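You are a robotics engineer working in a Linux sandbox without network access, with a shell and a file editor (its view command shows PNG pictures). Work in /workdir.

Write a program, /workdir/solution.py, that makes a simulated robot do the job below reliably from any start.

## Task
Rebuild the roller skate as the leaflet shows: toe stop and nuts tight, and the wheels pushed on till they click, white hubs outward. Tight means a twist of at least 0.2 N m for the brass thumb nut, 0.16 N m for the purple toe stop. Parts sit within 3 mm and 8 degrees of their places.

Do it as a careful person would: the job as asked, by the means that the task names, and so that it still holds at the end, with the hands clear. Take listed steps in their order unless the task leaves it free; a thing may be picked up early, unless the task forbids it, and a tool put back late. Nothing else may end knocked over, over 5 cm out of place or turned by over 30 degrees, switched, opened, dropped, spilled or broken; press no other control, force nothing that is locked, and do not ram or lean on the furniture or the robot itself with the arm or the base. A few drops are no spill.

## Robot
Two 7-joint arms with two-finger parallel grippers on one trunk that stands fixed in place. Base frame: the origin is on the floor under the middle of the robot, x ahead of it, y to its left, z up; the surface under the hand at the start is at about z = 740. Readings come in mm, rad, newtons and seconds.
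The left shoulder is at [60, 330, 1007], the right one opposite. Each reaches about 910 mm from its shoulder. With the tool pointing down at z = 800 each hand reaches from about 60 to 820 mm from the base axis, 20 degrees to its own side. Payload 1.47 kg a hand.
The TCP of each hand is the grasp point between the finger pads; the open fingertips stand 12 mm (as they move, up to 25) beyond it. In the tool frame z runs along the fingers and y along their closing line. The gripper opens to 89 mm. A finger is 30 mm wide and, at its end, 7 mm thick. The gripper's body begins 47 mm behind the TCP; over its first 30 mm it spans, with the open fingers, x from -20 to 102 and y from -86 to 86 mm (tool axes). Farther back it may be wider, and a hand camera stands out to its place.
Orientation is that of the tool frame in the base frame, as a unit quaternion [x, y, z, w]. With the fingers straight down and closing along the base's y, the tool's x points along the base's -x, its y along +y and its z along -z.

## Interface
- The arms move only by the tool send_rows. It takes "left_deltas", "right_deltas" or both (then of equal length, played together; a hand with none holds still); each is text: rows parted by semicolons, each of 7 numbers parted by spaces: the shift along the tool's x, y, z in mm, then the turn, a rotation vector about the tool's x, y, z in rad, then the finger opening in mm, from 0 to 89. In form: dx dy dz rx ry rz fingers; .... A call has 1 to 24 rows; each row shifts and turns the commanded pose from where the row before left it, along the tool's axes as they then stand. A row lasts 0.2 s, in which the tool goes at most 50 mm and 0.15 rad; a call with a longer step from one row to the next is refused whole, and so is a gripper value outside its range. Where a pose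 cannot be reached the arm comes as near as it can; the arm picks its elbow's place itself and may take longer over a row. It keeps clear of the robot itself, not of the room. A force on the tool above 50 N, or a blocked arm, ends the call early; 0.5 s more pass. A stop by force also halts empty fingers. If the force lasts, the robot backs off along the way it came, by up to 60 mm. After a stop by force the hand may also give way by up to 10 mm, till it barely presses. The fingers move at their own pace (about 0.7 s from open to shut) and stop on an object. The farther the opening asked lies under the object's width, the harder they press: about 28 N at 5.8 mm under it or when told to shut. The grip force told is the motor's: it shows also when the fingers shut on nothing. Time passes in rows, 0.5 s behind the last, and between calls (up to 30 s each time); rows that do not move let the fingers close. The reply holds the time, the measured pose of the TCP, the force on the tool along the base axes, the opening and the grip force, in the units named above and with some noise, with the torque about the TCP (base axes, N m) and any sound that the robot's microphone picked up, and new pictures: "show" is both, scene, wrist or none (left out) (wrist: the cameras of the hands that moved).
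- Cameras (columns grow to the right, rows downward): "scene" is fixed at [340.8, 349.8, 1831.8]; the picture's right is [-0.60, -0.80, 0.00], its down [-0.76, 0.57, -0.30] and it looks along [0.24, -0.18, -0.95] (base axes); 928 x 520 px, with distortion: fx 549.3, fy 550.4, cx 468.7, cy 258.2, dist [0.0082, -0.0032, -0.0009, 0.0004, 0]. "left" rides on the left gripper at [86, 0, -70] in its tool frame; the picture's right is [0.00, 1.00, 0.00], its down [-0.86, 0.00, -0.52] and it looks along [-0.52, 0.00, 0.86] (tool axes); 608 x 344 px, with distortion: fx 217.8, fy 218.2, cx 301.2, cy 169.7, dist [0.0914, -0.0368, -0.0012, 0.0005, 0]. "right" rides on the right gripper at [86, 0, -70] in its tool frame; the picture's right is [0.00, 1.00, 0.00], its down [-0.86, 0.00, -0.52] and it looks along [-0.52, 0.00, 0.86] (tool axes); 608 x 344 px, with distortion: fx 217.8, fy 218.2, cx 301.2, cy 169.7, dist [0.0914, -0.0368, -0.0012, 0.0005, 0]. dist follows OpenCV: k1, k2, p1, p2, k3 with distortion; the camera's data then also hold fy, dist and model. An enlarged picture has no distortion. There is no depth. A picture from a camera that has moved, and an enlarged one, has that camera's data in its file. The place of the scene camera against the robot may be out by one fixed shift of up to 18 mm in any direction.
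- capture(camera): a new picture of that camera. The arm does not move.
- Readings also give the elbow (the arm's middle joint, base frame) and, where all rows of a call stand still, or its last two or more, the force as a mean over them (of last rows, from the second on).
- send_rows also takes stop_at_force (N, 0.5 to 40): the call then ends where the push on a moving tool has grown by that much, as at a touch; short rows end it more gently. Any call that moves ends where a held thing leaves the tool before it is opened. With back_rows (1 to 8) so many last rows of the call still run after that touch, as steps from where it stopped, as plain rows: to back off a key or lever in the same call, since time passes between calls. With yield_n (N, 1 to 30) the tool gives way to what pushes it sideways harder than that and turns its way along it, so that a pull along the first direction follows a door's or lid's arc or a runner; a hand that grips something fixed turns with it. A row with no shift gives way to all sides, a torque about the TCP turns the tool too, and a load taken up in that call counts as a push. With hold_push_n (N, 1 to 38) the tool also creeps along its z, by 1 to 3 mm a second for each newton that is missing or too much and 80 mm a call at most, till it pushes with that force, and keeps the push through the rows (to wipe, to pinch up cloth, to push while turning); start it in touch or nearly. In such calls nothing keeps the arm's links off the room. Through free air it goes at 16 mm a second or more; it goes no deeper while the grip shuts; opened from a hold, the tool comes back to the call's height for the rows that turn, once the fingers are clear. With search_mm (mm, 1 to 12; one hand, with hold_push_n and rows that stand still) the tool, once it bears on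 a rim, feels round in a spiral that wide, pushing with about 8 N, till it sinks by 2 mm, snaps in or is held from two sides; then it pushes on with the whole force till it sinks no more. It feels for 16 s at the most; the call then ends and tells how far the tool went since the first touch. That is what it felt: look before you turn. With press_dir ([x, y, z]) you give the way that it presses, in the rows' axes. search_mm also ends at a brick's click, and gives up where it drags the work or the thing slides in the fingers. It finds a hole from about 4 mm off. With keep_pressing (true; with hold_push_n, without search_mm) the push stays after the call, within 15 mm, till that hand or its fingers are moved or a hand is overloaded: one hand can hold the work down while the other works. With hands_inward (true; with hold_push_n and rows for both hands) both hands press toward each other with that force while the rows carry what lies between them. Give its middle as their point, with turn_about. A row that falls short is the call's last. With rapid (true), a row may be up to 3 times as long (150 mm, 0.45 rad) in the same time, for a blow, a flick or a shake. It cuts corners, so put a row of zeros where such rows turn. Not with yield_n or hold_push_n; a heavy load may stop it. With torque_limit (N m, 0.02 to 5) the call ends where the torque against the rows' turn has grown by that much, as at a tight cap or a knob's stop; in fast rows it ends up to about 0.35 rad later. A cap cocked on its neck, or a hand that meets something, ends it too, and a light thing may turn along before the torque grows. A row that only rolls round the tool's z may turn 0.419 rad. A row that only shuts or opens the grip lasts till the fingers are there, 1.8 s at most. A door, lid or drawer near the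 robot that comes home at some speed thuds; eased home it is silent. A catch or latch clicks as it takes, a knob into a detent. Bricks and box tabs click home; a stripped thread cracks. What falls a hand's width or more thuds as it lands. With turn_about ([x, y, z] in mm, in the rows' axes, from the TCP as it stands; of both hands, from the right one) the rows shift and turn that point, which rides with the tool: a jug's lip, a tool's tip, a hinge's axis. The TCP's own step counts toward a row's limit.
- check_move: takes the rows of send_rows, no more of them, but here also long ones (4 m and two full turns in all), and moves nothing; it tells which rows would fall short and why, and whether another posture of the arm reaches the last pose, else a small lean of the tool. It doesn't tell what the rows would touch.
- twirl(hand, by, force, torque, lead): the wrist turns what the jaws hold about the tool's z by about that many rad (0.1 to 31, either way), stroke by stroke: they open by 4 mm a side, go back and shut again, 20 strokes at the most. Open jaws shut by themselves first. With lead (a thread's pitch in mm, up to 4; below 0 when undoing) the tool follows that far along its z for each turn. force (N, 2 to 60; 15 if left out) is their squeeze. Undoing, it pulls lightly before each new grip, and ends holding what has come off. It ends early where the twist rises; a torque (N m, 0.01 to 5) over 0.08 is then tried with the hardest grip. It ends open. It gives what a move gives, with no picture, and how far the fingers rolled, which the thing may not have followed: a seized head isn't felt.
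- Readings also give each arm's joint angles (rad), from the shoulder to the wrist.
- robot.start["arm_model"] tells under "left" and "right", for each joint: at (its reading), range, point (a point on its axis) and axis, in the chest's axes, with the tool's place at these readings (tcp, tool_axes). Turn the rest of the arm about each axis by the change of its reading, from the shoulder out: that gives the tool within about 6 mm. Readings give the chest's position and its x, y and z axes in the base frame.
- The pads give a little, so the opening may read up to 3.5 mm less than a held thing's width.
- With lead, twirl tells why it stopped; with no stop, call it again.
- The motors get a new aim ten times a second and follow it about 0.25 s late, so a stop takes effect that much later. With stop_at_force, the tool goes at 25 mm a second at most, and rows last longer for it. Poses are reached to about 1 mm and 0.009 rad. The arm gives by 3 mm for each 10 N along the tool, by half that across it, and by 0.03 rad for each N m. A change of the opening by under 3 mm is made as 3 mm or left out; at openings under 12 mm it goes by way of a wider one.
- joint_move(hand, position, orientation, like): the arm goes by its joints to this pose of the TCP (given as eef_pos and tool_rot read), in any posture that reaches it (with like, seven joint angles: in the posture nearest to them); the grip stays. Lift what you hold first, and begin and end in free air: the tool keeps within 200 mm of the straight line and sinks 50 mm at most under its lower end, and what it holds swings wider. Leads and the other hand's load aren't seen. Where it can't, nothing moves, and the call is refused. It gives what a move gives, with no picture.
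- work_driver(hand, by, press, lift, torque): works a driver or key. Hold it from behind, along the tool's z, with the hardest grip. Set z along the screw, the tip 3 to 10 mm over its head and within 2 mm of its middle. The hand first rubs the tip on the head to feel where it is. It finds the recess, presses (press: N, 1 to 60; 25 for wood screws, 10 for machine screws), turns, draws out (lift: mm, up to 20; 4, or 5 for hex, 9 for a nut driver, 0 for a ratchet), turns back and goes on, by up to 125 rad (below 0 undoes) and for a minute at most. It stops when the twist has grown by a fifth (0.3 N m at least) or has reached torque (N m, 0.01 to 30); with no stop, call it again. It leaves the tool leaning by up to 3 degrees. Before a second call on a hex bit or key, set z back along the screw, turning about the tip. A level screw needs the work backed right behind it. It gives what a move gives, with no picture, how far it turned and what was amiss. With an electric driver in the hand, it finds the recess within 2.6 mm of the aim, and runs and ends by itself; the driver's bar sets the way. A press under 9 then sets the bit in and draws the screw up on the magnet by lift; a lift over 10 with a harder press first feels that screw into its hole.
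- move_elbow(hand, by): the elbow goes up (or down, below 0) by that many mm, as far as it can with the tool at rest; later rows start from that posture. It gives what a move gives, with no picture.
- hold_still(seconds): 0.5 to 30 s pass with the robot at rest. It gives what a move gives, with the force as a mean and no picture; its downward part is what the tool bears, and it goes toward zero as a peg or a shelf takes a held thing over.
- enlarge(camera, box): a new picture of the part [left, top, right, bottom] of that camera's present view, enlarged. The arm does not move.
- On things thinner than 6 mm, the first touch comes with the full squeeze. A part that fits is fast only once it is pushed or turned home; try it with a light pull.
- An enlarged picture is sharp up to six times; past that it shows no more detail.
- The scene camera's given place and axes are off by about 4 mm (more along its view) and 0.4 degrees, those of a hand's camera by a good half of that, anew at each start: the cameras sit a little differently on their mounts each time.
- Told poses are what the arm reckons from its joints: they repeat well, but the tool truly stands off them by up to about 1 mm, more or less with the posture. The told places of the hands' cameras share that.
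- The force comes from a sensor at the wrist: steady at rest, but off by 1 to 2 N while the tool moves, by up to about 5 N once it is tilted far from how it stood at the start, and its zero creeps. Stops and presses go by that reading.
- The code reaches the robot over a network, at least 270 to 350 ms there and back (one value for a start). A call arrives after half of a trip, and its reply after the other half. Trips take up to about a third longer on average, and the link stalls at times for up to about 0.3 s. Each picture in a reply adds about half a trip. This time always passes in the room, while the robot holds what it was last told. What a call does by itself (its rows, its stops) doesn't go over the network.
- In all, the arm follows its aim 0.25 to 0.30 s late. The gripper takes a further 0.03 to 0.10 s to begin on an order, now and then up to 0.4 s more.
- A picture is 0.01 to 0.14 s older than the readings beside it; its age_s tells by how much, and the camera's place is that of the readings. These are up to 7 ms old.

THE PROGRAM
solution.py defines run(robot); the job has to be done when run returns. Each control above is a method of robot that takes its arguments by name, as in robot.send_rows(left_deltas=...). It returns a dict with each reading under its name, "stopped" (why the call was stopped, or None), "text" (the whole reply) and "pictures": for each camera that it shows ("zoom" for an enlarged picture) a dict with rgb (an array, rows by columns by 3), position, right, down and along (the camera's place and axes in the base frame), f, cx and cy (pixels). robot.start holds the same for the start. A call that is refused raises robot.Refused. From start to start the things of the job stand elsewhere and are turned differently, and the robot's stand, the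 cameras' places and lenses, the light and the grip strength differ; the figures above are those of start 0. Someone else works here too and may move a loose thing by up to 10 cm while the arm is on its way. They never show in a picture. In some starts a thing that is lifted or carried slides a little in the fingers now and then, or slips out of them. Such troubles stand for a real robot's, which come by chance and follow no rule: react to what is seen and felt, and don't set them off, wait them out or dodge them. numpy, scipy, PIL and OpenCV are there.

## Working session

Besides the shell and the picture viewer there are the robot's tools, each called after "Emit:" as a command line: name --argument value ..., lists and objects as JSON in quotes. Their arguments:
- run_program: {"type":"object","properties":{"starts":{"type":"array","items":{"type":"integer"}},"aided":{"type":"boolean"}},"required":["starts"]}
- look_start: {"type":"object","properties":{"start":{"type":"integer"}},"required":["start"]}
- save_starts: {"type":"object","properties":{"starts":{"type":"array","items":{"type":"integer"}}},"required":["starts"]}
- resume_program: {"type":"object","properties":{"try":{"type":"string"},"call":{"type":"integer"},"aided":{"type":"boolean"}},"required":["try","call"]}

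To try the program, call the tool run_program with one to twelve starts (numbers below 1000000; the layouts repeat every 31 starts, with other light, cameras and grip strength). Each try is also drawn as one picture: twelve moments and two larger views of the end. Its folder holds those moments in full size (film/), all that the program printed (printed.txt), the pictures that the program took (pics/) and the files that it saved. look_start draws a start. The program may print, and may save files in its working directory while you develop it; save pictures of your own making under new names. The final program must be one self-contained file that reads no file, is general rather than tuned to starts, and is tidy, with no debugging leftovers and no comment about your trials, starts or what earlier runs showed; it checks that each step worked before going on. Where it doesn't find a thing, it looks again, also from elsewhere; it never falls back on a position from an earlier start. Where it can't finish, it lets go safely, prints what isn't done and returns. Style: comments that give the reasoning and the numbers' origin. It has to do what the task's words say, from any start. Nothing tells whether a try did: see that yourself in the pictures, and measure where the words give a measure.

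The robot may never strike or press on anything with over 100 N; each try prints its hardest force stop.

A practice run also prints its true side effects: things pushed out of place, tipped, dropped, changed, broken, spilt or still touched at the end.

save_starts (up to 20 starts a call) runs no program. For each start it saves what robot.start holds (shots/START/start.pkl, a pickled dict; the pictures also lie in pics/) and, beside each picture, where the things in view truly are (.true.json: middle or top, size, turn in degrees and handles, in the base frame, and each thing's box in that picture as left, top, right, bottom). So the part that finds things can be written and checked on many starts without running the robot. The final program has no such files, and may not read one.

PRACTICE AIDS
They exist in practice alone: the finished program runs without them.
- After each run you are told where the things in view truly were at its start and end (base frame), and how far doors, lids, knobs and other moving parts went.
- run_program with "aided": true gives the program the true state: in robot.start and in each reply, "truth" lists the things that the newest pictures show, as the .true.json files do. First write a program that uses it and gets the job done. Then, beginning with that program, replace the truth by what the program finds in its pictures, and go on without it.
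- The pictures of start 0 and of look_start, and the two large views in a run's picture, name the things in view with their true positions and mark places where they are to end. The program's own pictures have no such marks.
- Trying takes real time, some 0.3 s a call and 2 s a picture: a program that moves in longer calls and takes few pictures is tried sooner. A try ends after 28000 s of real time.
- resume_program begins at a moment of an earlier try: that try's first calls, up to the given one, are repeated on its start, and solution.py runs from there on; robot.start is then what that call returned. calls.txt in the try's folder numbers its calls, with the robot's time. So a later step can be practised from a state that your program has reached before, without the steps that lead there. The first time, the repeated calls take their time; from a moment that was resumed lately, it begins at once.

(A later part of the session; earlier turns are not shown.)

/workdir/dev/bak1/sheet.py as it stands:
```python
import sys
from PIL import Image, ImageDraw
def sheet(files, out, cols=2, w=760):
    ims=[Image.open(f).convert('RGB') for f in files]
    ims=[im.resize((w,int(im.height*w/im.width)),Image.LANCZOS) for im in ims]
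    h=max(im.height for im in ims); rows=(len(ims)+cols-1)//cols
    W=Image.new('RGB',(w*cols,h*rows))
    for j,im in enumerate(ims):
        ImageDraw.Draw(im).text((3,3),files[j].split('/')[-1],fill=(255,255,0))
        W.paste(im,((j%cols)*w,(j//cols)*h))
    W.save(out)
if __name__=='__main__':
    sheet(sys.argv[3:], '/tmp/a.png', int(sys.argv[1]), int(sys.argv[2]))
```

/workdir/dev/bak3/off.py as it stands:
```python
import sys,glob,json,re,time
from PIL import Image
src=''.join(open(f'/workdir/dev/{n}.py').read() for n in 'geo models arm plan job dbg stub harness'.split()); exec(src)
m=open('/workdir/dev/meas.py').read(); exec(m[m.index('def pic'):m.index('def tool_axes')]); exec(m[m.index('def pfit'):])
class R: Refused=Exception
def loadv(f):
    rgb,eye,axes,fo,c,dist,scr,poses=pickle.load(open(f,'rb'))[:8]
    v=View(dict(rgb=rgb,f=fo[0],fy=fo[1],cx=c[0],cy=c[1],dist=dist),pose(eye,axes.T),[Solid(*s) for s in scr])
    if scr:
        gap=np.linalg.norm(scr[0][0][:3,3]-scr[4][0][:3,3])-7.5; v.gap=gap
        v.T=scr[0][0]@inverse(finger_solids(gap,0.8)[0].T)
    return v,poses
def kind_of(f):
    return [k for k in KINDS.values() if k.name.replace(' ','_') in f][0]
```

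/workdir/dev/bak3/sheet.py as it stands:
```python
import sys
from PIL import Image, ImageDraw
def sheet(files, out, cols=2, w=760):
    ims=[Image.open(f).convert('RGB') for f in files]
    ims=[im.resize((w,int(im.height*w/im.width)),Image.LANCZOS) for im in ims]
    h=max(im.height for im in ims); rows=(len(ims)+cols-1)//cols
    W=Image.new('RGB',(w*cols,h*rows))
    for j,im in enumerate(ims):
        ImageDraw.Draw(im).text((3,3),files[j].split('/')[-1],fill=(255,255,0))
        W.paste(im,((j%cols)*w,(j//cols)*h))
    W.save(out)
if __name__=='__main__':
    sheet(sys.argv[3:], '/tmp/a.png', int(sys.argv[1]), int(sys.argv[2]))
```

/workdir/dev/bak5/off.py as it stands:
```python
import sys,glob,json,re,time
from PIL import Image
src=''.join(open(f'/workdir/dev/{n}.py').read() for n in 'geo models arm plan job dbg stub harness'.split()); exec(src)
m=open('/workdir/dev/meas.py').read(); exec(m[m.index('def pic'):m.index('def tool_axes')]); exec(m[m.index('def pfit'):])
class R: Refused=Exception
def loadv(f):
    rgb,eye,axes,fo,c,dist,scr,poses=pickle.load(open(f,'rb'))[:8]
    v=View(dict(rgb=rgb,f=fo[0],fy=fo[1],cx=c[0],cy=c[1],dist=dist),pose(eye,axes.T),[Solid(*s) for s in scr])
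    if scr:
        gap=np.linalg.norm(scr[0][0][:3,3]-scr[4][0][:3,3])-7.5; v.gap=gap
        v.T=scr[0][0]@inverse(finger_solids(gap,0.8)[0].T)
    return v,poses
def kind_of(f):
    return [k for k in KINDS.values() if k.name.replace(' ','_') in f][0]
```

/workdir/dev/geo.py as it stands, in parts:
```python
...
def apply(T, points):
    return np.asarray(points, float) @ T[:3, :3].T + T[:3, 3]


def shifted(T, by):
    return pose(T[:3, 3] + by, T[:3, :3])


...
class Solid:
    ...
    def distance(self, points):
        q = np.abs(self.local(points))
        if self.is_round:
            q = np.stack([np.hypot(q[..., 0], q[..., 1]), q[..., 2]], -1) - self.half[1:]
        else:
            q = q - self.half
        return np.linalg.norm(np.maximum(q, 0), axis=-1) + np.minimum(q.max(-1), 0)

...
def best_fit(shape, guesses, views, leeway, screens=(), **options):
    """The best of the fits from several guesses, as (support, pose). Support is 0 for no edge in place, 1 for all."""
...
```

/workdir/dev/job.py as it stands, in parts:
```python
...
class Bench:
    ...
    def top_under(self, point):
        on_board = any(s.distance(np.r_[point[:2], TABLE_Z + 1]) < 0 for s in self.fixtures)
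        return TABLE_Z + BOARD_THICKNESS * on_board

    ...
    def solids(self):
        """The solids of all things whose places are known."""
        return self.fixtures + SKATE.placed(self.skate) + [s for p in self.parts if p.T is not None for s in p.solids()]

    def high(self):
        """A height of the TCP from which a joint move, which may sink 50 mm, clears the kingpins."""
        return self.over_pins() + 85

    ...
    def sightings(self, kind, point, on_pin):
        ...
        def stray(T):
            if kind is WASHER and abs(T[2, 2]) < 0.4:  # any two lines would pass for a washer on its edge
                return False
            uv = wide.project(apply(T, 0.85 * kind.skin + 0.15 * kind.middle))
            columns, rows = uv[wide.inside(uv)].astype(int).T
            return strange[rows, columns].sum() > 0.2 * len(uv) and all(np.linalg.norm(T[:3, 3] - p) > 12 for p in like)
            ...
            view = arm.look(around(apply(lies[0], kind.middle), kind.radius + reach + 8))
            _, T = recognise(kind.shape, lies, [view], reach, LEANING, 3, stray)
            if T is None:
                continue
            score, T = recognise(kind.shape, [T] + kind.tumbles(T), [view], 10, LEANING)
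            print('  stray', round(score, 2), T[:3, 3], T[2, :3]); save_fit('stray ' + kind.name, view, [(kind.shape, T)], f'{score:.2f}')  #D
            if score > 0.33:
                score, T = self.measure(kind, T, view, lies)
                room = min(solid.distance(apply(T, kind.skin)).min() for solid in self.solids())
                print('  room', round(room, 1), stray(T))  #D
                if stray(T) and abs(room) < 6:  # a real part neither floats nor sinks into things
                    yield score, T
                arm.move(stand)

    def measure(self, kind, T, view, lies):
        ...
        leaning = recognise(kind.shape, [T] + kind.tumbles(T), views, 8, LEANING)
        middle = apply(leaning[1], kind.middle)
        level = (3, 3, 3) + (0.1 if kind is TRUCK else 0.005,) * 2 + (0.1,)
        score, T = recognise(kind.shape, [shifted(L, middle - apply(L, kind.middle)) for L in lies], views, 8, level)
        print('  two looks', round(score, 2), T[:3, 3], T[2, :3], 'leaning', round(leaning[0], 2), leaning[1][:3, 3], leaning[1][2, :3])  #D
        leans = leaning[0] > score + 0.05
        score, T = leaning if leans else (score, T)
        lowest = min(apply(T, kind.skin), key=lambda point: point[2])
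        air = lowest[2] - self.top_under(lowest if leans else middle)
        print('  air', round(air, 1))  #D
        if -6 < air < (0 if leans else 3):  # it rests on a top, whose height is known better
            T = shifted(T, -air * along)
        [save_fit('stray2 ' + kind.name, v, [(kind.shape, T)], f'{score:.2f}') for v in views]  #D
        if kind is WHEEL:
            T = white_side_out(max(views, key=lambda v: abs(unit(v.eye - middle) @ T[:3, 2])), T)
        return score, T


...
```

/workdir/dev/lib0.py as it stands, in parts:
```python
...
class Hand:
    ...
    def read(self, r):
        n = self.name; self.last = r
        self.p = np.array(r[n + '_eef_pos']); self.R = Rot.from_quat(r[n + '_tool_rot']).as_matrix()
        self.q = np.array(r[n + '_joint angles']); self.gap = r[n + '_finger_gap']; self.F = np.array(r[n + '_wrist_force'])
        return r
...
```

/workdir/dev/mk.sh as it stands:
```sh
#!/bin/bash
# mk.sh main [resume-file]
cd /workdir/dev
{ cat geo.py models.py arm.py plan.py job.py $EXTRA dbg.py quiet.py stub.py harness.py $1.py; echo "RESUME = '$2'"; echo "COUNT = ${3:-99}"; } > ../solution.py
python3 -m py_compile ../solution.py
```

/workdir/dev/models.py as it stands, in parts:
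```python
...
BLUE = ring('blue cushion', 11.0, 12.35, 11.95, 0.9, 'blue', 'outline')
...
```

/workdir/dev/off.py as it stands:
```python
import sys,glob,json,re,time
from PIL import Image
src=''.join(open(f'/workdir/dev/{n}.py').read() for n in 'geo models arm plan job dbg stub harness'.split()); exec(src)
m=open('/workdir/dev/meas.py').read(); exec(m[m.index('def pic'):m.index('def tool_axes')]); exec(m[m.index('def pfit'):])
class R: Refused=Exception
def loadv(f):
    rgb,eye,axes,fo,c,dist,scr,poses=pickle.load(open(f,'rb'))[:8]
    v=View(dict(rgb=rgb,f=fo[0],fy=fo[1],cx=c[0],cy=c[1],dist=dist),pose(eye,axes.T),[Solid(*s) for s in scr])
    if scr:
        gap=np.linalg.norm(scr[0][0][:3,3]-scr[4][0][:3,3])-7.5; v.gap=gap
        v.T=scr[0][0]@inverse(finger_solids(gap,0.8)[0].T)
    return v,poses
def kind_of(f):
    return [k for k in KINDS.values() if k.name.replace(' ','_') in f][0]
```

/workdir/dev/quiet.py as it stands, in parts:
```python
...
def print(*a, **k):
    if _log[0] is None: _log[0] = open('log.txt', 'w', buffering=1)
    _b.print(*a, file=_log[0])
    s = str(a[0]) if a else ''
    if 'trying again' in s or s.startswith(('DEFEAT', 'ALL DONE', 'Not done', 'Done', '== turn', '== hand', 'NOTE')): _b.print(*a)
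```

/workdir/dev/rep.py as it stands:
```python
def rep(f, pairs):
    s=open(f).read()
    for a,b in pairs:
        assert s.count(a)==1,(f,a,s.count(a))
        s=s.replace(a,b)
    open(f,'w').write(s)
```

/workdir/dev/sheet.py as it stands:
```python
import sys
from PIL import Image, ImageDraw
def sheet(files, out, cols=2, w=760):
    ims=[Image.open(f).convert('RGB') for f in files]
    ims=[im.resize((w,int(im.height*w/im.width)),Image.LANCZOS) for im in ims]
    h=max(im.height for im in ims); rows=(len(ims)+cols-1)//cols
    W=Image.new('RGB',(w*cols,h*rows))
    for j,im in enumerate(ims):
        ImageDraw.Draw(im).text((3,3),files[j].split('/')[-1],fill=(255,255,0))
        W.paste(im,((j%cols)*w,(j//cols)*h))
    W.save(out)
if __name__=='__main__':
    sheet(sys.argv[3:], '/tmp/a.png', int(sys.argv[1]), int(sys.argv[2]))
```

```bash
cd /workdir/dev; grep -n -m1 -B22 -A25 'stops so far: 1' ../runs/055_start96/log.txt | sed 's/array//g; s/  */ /g' | cut -c1-230; echo; grep -n -B8 -A14 'closed to 0.0' ../runs/055_start93/log.txt | sed 's/array//g; s/  */ /g' | cut -c1-200
```

```text
307-565.7 l swing<park<use p[ 435.6 517.2 1109.6] F[-0.1 1.9 -0.2] M[-0.23 -0.01 -0.09] g35.1 q-0.4 -0.6 -0.0 2.4 -0.0 0.9 0.0
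308-569.0 r swing<take<attempt p[ 755.9 -239.7 1046.2] F[-0.2 0.8 0.9] M[-0.03 0.02 -0.05] g24.9 q0.5 0.6 -0.3 1.2 -0.5 1.1 1.3
309-572.1 r move<take<attempt p[ 756.4 -239.2 846.4] F[-0.1 0.6 0.4] M[-0.04 -0.01 -0.03] g44.7 q0.5 0.8 -0.3 1.5 -0.6 0.7 1.6
310- pick blue cushion 0.61 (([ 759.91, -243.07, 756.24]), ([ 0.1 , -0.63, 0.11]), ([-0., -0., 0.]))
311-576.4 r move<take<attempt p[ 756.4 -239. 782.1] F[-0.2 0.5 0.6] M[-0.01 0. -0.02] g44.7 q0.5 0.9 -0.4 1.5 -0.6 0.6 1.7
312-577.6 r fingers<take<attempt p[ 756.3 -239. 782.1] F[-0.1 0.7 0.8] M[-0.03 0. -0.04] g24.0 q0.5 0.9 -0.4 1.5 -0.6 0.6 1.7
313-581.0 r move<carry<slide_on p[ 720.5 -122.9 1011. ] F[-0.3 0.8 0.3] M[-0.06 -0.03 -0.05] g0.0 q0.6 0.5 -0.2 1.5 -0.6 0.9 1.2 heard: thud stopped in row 13 (right hand): the held thing left the tool; the commanded pose is now t
314-front blue cushion: the blue cushion slipped out of the fingers; trying again
315-582.5 r move<rise<use p[ 700.2 -128.6 1044.6] F[-0.2 0.9 0.1] M[-0.09 0. -0.06] g0.0 q0.6 0.4 -0.2 1.5 -0.6 0.9 1.2
316-584.9 r swing<overlook<sightings p[ 677.7 -136.5 1045.8] F[-0.2 0.6 0.5] M[-0.09 -0.01 -0.05] g0.0 q0.3 0.3 0.0 1.7 -0.0 0.8 0.0
317-586.6 r fingers<overlook<sightings p[ 677.9 -136.6 1045.5] F[-0.3 0.5 0.5] M[-0.07 -0.02 -0.05] g88.8 q0.3 0.3 0.0 1.7 -0.0 0.8 0.0
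318- wide blue cushion [ 724.48 -125.19 755. ] [[681.0, -197.0, 756.0]]
319- stray 0.82 [ 681.54 -195.91 758.68] [-0.01 -0.01 1. ]
320-591.4 r move<measure<sightings p[ 487.4 -233.6 1045.8] F[0.3 0.8 0.6] M[-0.12 0.06 -0.05] g88.8 q0.3 -0.5 -0.0 2.4 0.0 0.7 -0.1
321- two looks 0.48 [ 681.83 -195.24 761.87] [0. 0. 1.] leaning 0.5 [ 681.79 -195.06 762.09] [-0.05 0.01 1. ]
322- air 6.4
323- room 5.7 True
324-== front blue cushion: right cost 5.11 from [ 681.83 -195.24 761.87] z [ 0.47 0.17 -0.87] -> [ 0.49 0.09 -0.87] arc 0
325-596.3 r swing<take<attempt p[ 680.7 -196. 1045. ] F[0.2 0.8 0.3] M[-0.12 0.04 -0.07] g88.8 q0.2 0.2 0.0 1.8 0.1 0.7 -0.2
326-598.6 r move<take<attempt p[ 680.8 -196. 846.7] F[0. 0.6 0.6] M[-0.09 0.03 -0.05] g44.7 q0.1 0.5 0.1 2.0 0.2 0.1 -0.4
327- pick blue cushion 0.77 (([ 681.16, -195.73, 757.61]), ([-0.66, -0.48, -4.26]), ([ 0., -0., -0.]))
328-602.6 r move<take<attempt p[ 680.6 -196.3 788.2] F[0.4 0.3 1.1] M[-0.06 0.12 -0.02] g44.7 q0.1 0.6 0.1 2.0 0.2 0.0 -0.4
329:603.8 r fingers<take<attempt p[ 681.5 -196.2 790.2] F[0.5 1. 0. ] M[-0.13 0.06 -0.07] g22.5 q0.1 0.6 0.2 2.0 0.2 0.0 -0.4 stops so far: 1, the hardest at 50 N stopped in row 1 (right hand): the force on the tool passed its lim
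330-608.3 r move<carry<slide_on p[ 657.2 104.8 1010. ] F[0. 0.4 0.8] M[-0.06 0.04 -0.05] g0.0 q0.7 0.6 -0.0 1.3 -0.3 0.8 0.7 stops so far: 1, the hardest at 50 N
331-front blue cushion: the blue cushion slipped out of the fingers; trying again
332-609.8 r move<rise<use p[ 638. 90.3 1048.5] F[ 0.4 0.9 -0.6] M[-0.11 -0.01 -0.07] g0.0 q0.7 0.5 -0.0 1.3 -0.3 0.9 0.7 stops so far: 1, the hardest at 50 N
333-612.2 r swing<park<use p[ 471.7 -412.9 1110.2] F[0.4 0.8 0.7] M[-0.09 0.09 -0.07] g0.0 q-0.2 -0.6 -0.0 2.3 0.0 0.9 -0.0 stops so far: 1, the hardest at 50 N
334-615.0 l swing<overlook<sightings p[ 675.1 123.1 1046.4] F[-0.7 1.6 -0.3] M[-0.23 -0.09 -0.06] g35.1 q0.3 0.3 0.0 1.7 -0.0 0.8 0.0 stops so far: 1, the hardest at 50 N
335-617.2 l fingers<overlook<sightings p[ 675.4 122.8 1045.1] F[-0.8 1.6 -0.4] M[-0.23 -0.11 -0.06] g88.5 q0.3 0.3 0.0 1.7 -0.0 0.8 0.0 stops so far: 1, the hardest at 50 N
336- wide blue cushion [718.61 109.34 902.49] [[677.0, 109.0, 939.0], [639.0, 109.0, 906.0], [719.0, 109.0, 906.0], [799.0, 109.0, 906.0]]
337- stray 0.42 [766.7 111.7 905.5] [-0.62 0. 0.78]
338-623.4 l move<measure<sightings p[ 671.6 266.7 1045.3] F[-0.7 1.4 -0.1] M[-0.2 -0.08 -0.05] g88.5 q0.1 0.1 -0.0 1.8 0.2 0.8 -0.3 stops so far: 1, the hardest at 50 N
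339- two looks 0.29 [761.03 108.71 932.91] [ 0. -0. 1.] leaning 0.34 [761.35 108.55 932.47] [-0.36 -0.02 0.93]
340- air 187.4
341- room -4.9 False
342-628.0 l move<sightings<<genexpr> p[ 674.7 122.5 1046.1] F[-0.8 1.6 -0.4] M[-0.22 -0.11 -0.06] g88.5 q0.3 0.3 0.0 1.7 -0.0 0.8 0.0 stops so far: 1, the hardest at 50 N
343- stray 0.45 [765.6 111.22 905.56] [-0.76 -0.06 0.65]
344-632.1 l move<measure<sightings p[ 696.3 272.8 1045.5] F[-0.8 1.6 -0.2] M[-0.22 -0.09 -0.06] g88.5 q0.1 0.2 -0.0 1.7 0.2 0.8 -0.4 stops so far: 1, the hardest at 50 N
345- two looks 0.17 [769.64 121.45 907.96] [ 1. 0. -0.] leaning 0.3 [765.25 111.37 906.2 ] [-0.78 0.01 0.63]
346- air 153.4
347- room -5.1 True
348-636.8 l move<sightings<<genexpr> p[ 674.6 122.6 1045.7] F[-0.7 1.6 -0.1] M[-0.23 -0.08 -0.06] g88.5 q0.3 0.3 0.0 1.7 -0.0 0.8 0.0 stops so far: 1, the hardest at 50 N
349-638.2 l swing<overlook<sightings p[ 614.6 120.5 1045.2] F[-0.6 1.8 -0.3] M[-0.26 -0.08 -0.07] g88.5 q0.3 0.1 0.1 1.9 -0.0 0.7 0.0 stops so far: 1, the hardest at 50 N
350- wide blue cushion [657.98 105.55 755. ] []
351-640.9 l swing<overlook<sightings p[ 654.1 57.1 1045.5] F[-0.9 1.5 -0.2] M[-0.22 -0.13 -0.04] g88.5 q0.4 0.3 0.0 1.6 0.0 0.8 0.0 stops so far: 1, the hardest at 50 N
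352- wide blue cushion [738.54 18.33 755. ] []
353-643.0 l swing<overlook<sightings p[ 693.8 211. 1045.3] F[-1. 1.6 -0.4] M[-0.22 -0.14 -0.06] g88.5 q0.2 0.2 -0.0 1.7 0.0 0.8 -0.0 stops so far: 1, the hardest at 50 N
354- wide blue cushion [738.67 201.33 755. ] []

566-973.8 l move<rise<use p[ 736.2 114.8 1044.1] F[ 0.3 0.2 -0.3] M[-0.03 0. -0.02] g37.2 q0.6 0.4 -0.3 1.6 -0.3 0.6 0.7
567-976.9 l swing<park<use p[ 437.3 516.4 1110.2] F[ 0.2 0.2 -0.1] M[-0.02 0.01 -0.01] g37.2 q-0.4 -0.6 -0.0 2.3 -0.0 0.9 0.0
568-980.2 r swing<take<attempt p[ 750. -259.3 1044.9] F[1. 0.7 0.3] M[-0.07 0.11 -0.13] g37.6 q0.5 0.5 -0.3 1.3 -0.5 1.1 1.3
569-983.2 r move<take<attempt p[ 750.7 -257.5 846.7] F[0.7 0.8 0.6] M[-0.05 0.09 -0.1 ] g45.6 q0.5 0.8 -0.3 1.5 -0.6 0.7 1.6
570- pick brass thumb nut 0.67 (([ 753.89, -263.32, 757.65]), ([-0.09, -1.46, 1.4 ]), ([-0., -0., 0.]))
571-987.5 r move<take<attempt p[ 750.7 -259.1 782.6] F[0.7 0.4 0.7] M[-0.01 0.11 -0.08] g45.6 q0.5 0.9 -0.4 1.5 -0.7 0.6 1.7
572-989.0 r fingers<take<attempt p[ 750.5 -259.4 782.2] F[0.7 0.8 0.7] M[-0.04 0.11 -0.1 ] g0.0 q0.5 0.9 -0.4 1.5 -0.7 0.6 1.7
573-990.4 r fingers<release<take p[ 750.6 -259.3 782.2] F[0.6 0.6 0.6] M[-0.03 0.09 -0.08] g45.6 q0.5 0.9 -0.4 1.5 -0.7 0.6 1.7
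574:front brass thumb nut: the fingers closed to 0.0 mm on the brass thumb nut; trying again
575-993.1 r move<rise<use p[ 723.6 -262.2 1044.8] F[1.1 0.6 0.4] M[-0.05 0.13 -0.13] g45.6 q0.5 0.4 -0.3 1.5 -0.6 1.0 1.4
576-995.7 r swing<overlook<sightings p[ 708.1 -267. 1045.5] F[0.6 0.4 0.2] M[-0.08 0.09 -0.03] g45.6 q0.1 0.3 -0.0 1.7 0.0 0.8 -0.0
577-997.1 r fingers<overlook<sightings p[ 709. -266.5 1045.1] F[0.7 0.8 0.5] M[-0.12 0.13 -0.05] g88.5 q0.1 0.3 -0.0 1.6 0.0 0.8 -0.0
578- wide brass thumb nut [ 753.97 -261.87 755. ] [[698.0, -201.0, 756.0], [769.0, -295.0, 756.0], [757.0, -194.0, 756.0], [642.0, -203.0, 756.0], [788.0, -282.0, 756.0], [756.0, -217.0, 756.0]]
579- stray 0.71 [ 695.55 -203.18 751.36] [-0. 0. 1.]
580-1002.2 r move<measure<sightings p[ 502.9 -233.7 1044.5] F[1.2 0.6 0.4] M[-0.08 0.18 -0.02] g88.5 q0.2 -0.4 0.1 2.4 -0.1 0.7 0.2
581- two looks 0.63 [ 696.34 -203.61 755.94] [-0. 0. -1.] leaning 0.63 [ 696.26 -203.67 755.93] [-0.04 -0.03 1. ]
582- air 0.4
583- room -0.7 True
584-== front brass thumb nut: right cost 8.30 from [ 696.28 -203.55 755.51] z [ 0.38 -0.32 -0.87] -> [ 0.17 0.47 -0.87] arc 70
585-1007.5 r swing<take<attempt p[ 695.5 -202.8 1044.5] F[0.7 0.6 0.1] M[-0.08 0.09 -0.06] g88.5 q0.5 0.4 -0.2 1.5 -0.4 1.1 1.2
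586-1009.8 r move<take<attempt p[ 695.5 -202.8 847.2] F[0.6 0.8 0.5] M[-0.08 0.1 -0.07] g46.4 q0.5 0.6 -0.2 1.7 -0.6 0.6 1.4
587- pick brass thumb nut 0.66 (([ 695.77, -204.35, 753.29]), ([-0.51, -0.8 , -2.22]), ([ 0., 0., -0.]))
588-1014.2 r move<take<attempt p[ 694.8 -203.3 782.1] F[1. 0.5 0.5] M[-0.04 0.14 -0.08] g46.4 q0.5 0.7 -0.3 1.7 -0.6 0.5 1.5
```

```bash
cd /workdir/dev; ls ../runs/055_start96/v*stray2*blue* | head -3; cat > t56.py <<'EOF'
exec(open('/workdir/dev/off.py').read())
fs = sorted(glob.glob('../runs/055_start96/v*stray2*blue*'))[:2]
views = [loadv(f)[0] for f in fs]; T = loadv(fs[0])[1][0]
along = (T[:3, 3] - views[0].eye) / (T[2, 3] - views[0].eye[2])
for h in range(-10, 4, 2):
    G = shifted(T, h * along)
    s, F = best_fit(BLUE.shape, [G], views, (3, 3, 0.01, .005, .005, .1))
    print(h, round(s, 2), F[:3, 3], [round(best_fit(BLUE.shape, [F], [v], (0.01,) * 6)[0], 2) for v in views], [best_fit(BLUE.shape, [F], [v], (3, 3, 0.01, .005, .005, .1)) [1][:3, 3] for v in views])
EOF
python3 t56.py; python3 sheet.py 2 500 $(ls ../runs/055_start96/f*stray2*blue*.jpg | head -2); cp /tmp/a.png /tmp/a96.png; grep -h -A1 '^  air' ../runs/05*/log.txt ../runs/04[5-9]*/log.txt | grep -v '^--' | paste - - | awk '$5=="True" && $2>2.5 && $2<14' | head -30
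```

```text
../runs/055_start96/v043_stray2_blue_cushion.pkl
../runs/055_start96/v044_stray2_blue_cushion.pkl
../runs/055_start96/v048_stray2_blue_cushion.pkl
-10 0.44 [ 680.77 -197.13  751.87] [0.73, 0.19] [array([ 680.8 , -197.12,  751.87]), array([ 681.49, -194.69,  751.87])]
-8 0.48 [ 680.99 -196.72  753.87] [0.78, 0.22] [array([ 681.01, -196.74,  753.87]), array([ 680.71, -194.65,  753.87])]
-6 0.49 [ 681.2  -196.39  755.87] [0.8, 0.21] [array([ 681.24, -196.41,  755.87]), array([ 679.92, -194.81,  755.87])]
-4 0.47 [ 681.44 -196.06  757.87] [0.82, 0.17] [array([ 681.46, -196.05,  757.87]), array([ 679.16, -194.96,  757.87])]
-2 0.48 [ 681.69 -195.68  759.87] [0.83, 0.16] [array([ 681.69, -195.7 ,  759.87]), array([ 682.42, -194.52,  759.87])]
0 0.48 [ 681.82 -195.25  761.87] [0.8, 0.19] [array([ 681.92, -195.35,  761.87]), array([ 681.72, -194.57,  761.87])]
2 0.43 [ 682.07 -194.98  763.87] [0.79, 0.11] [array([ 682.15, -195.  ,  763.87]), array([ 681.  , -194.7 ,  763.87])]
  air 11.1	  room 0.0 True
  air 6.4	  room 5.7 True
  air 5.6	  room 5.6 True
  air 2.7	  room 2.7 True
  air 3.8	  room 3.0 True
  air 4.0	  room 3.3 True
  air 6.5	  room 5.8 True
  air 6.6	  room 6.6 True
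  air 6.3	  room 6.3 True
  air 11.7	  room 11.7 True
  air 6.7	  room -3.2 True
```

View /tmp/a96.png

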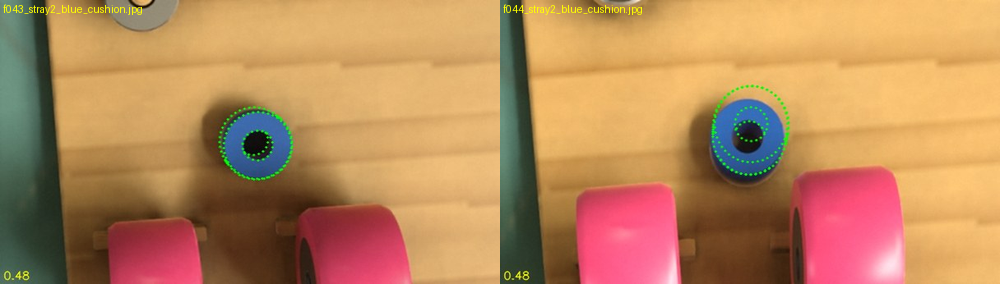

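```bash
cd /workdir/dev; cat > /tmp/p.py <<'EOF'
from rep import rep
rep('job.py', [
('''    def high(self):
''', '''    def room(self, kind, T):
        """The gap between a part at T and the nearest thing; below 0 if they overlap."""
        return min(solid.distance(apply(T, kind.skin)).min() for solid in self.solids())

    def high(self):
'''),
('''                room = min(solid.distance(apply(T, kind.skin)).min() for solid in self.solids())
                print('  room', round(room, 1), stray(T))  #D
                if stray(T) and abs(room) < 6:  # a real part neither floats nor sinks into things
''', '''                print('  room', round(self.room(kind, T), 1), stray(T))  #D
                if stray(T) and abs(self.room(kind, T)) < 6:  # a real part neither floats nor sinks into things
'''),
('''        air = lowest[2] - self.top_under(lowest if leans else middle)
''', '''        air, room = lowest[2] - self.top_under(lowest if leans else middle), self.room(kind, T)
'''),
('''            T = shifted(T, -air * along)
''', '''            T = shifted(T, -air * along)
        elif 0 < room < 8:  # it rests on something, and the two looks may be this far out
            T = shifted(T, -room * along)
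'''),
])
EOF
PYTHONPATH=. python3 /tmp/p.py; ./mk.sh main ""
```

```text
(no output)
```

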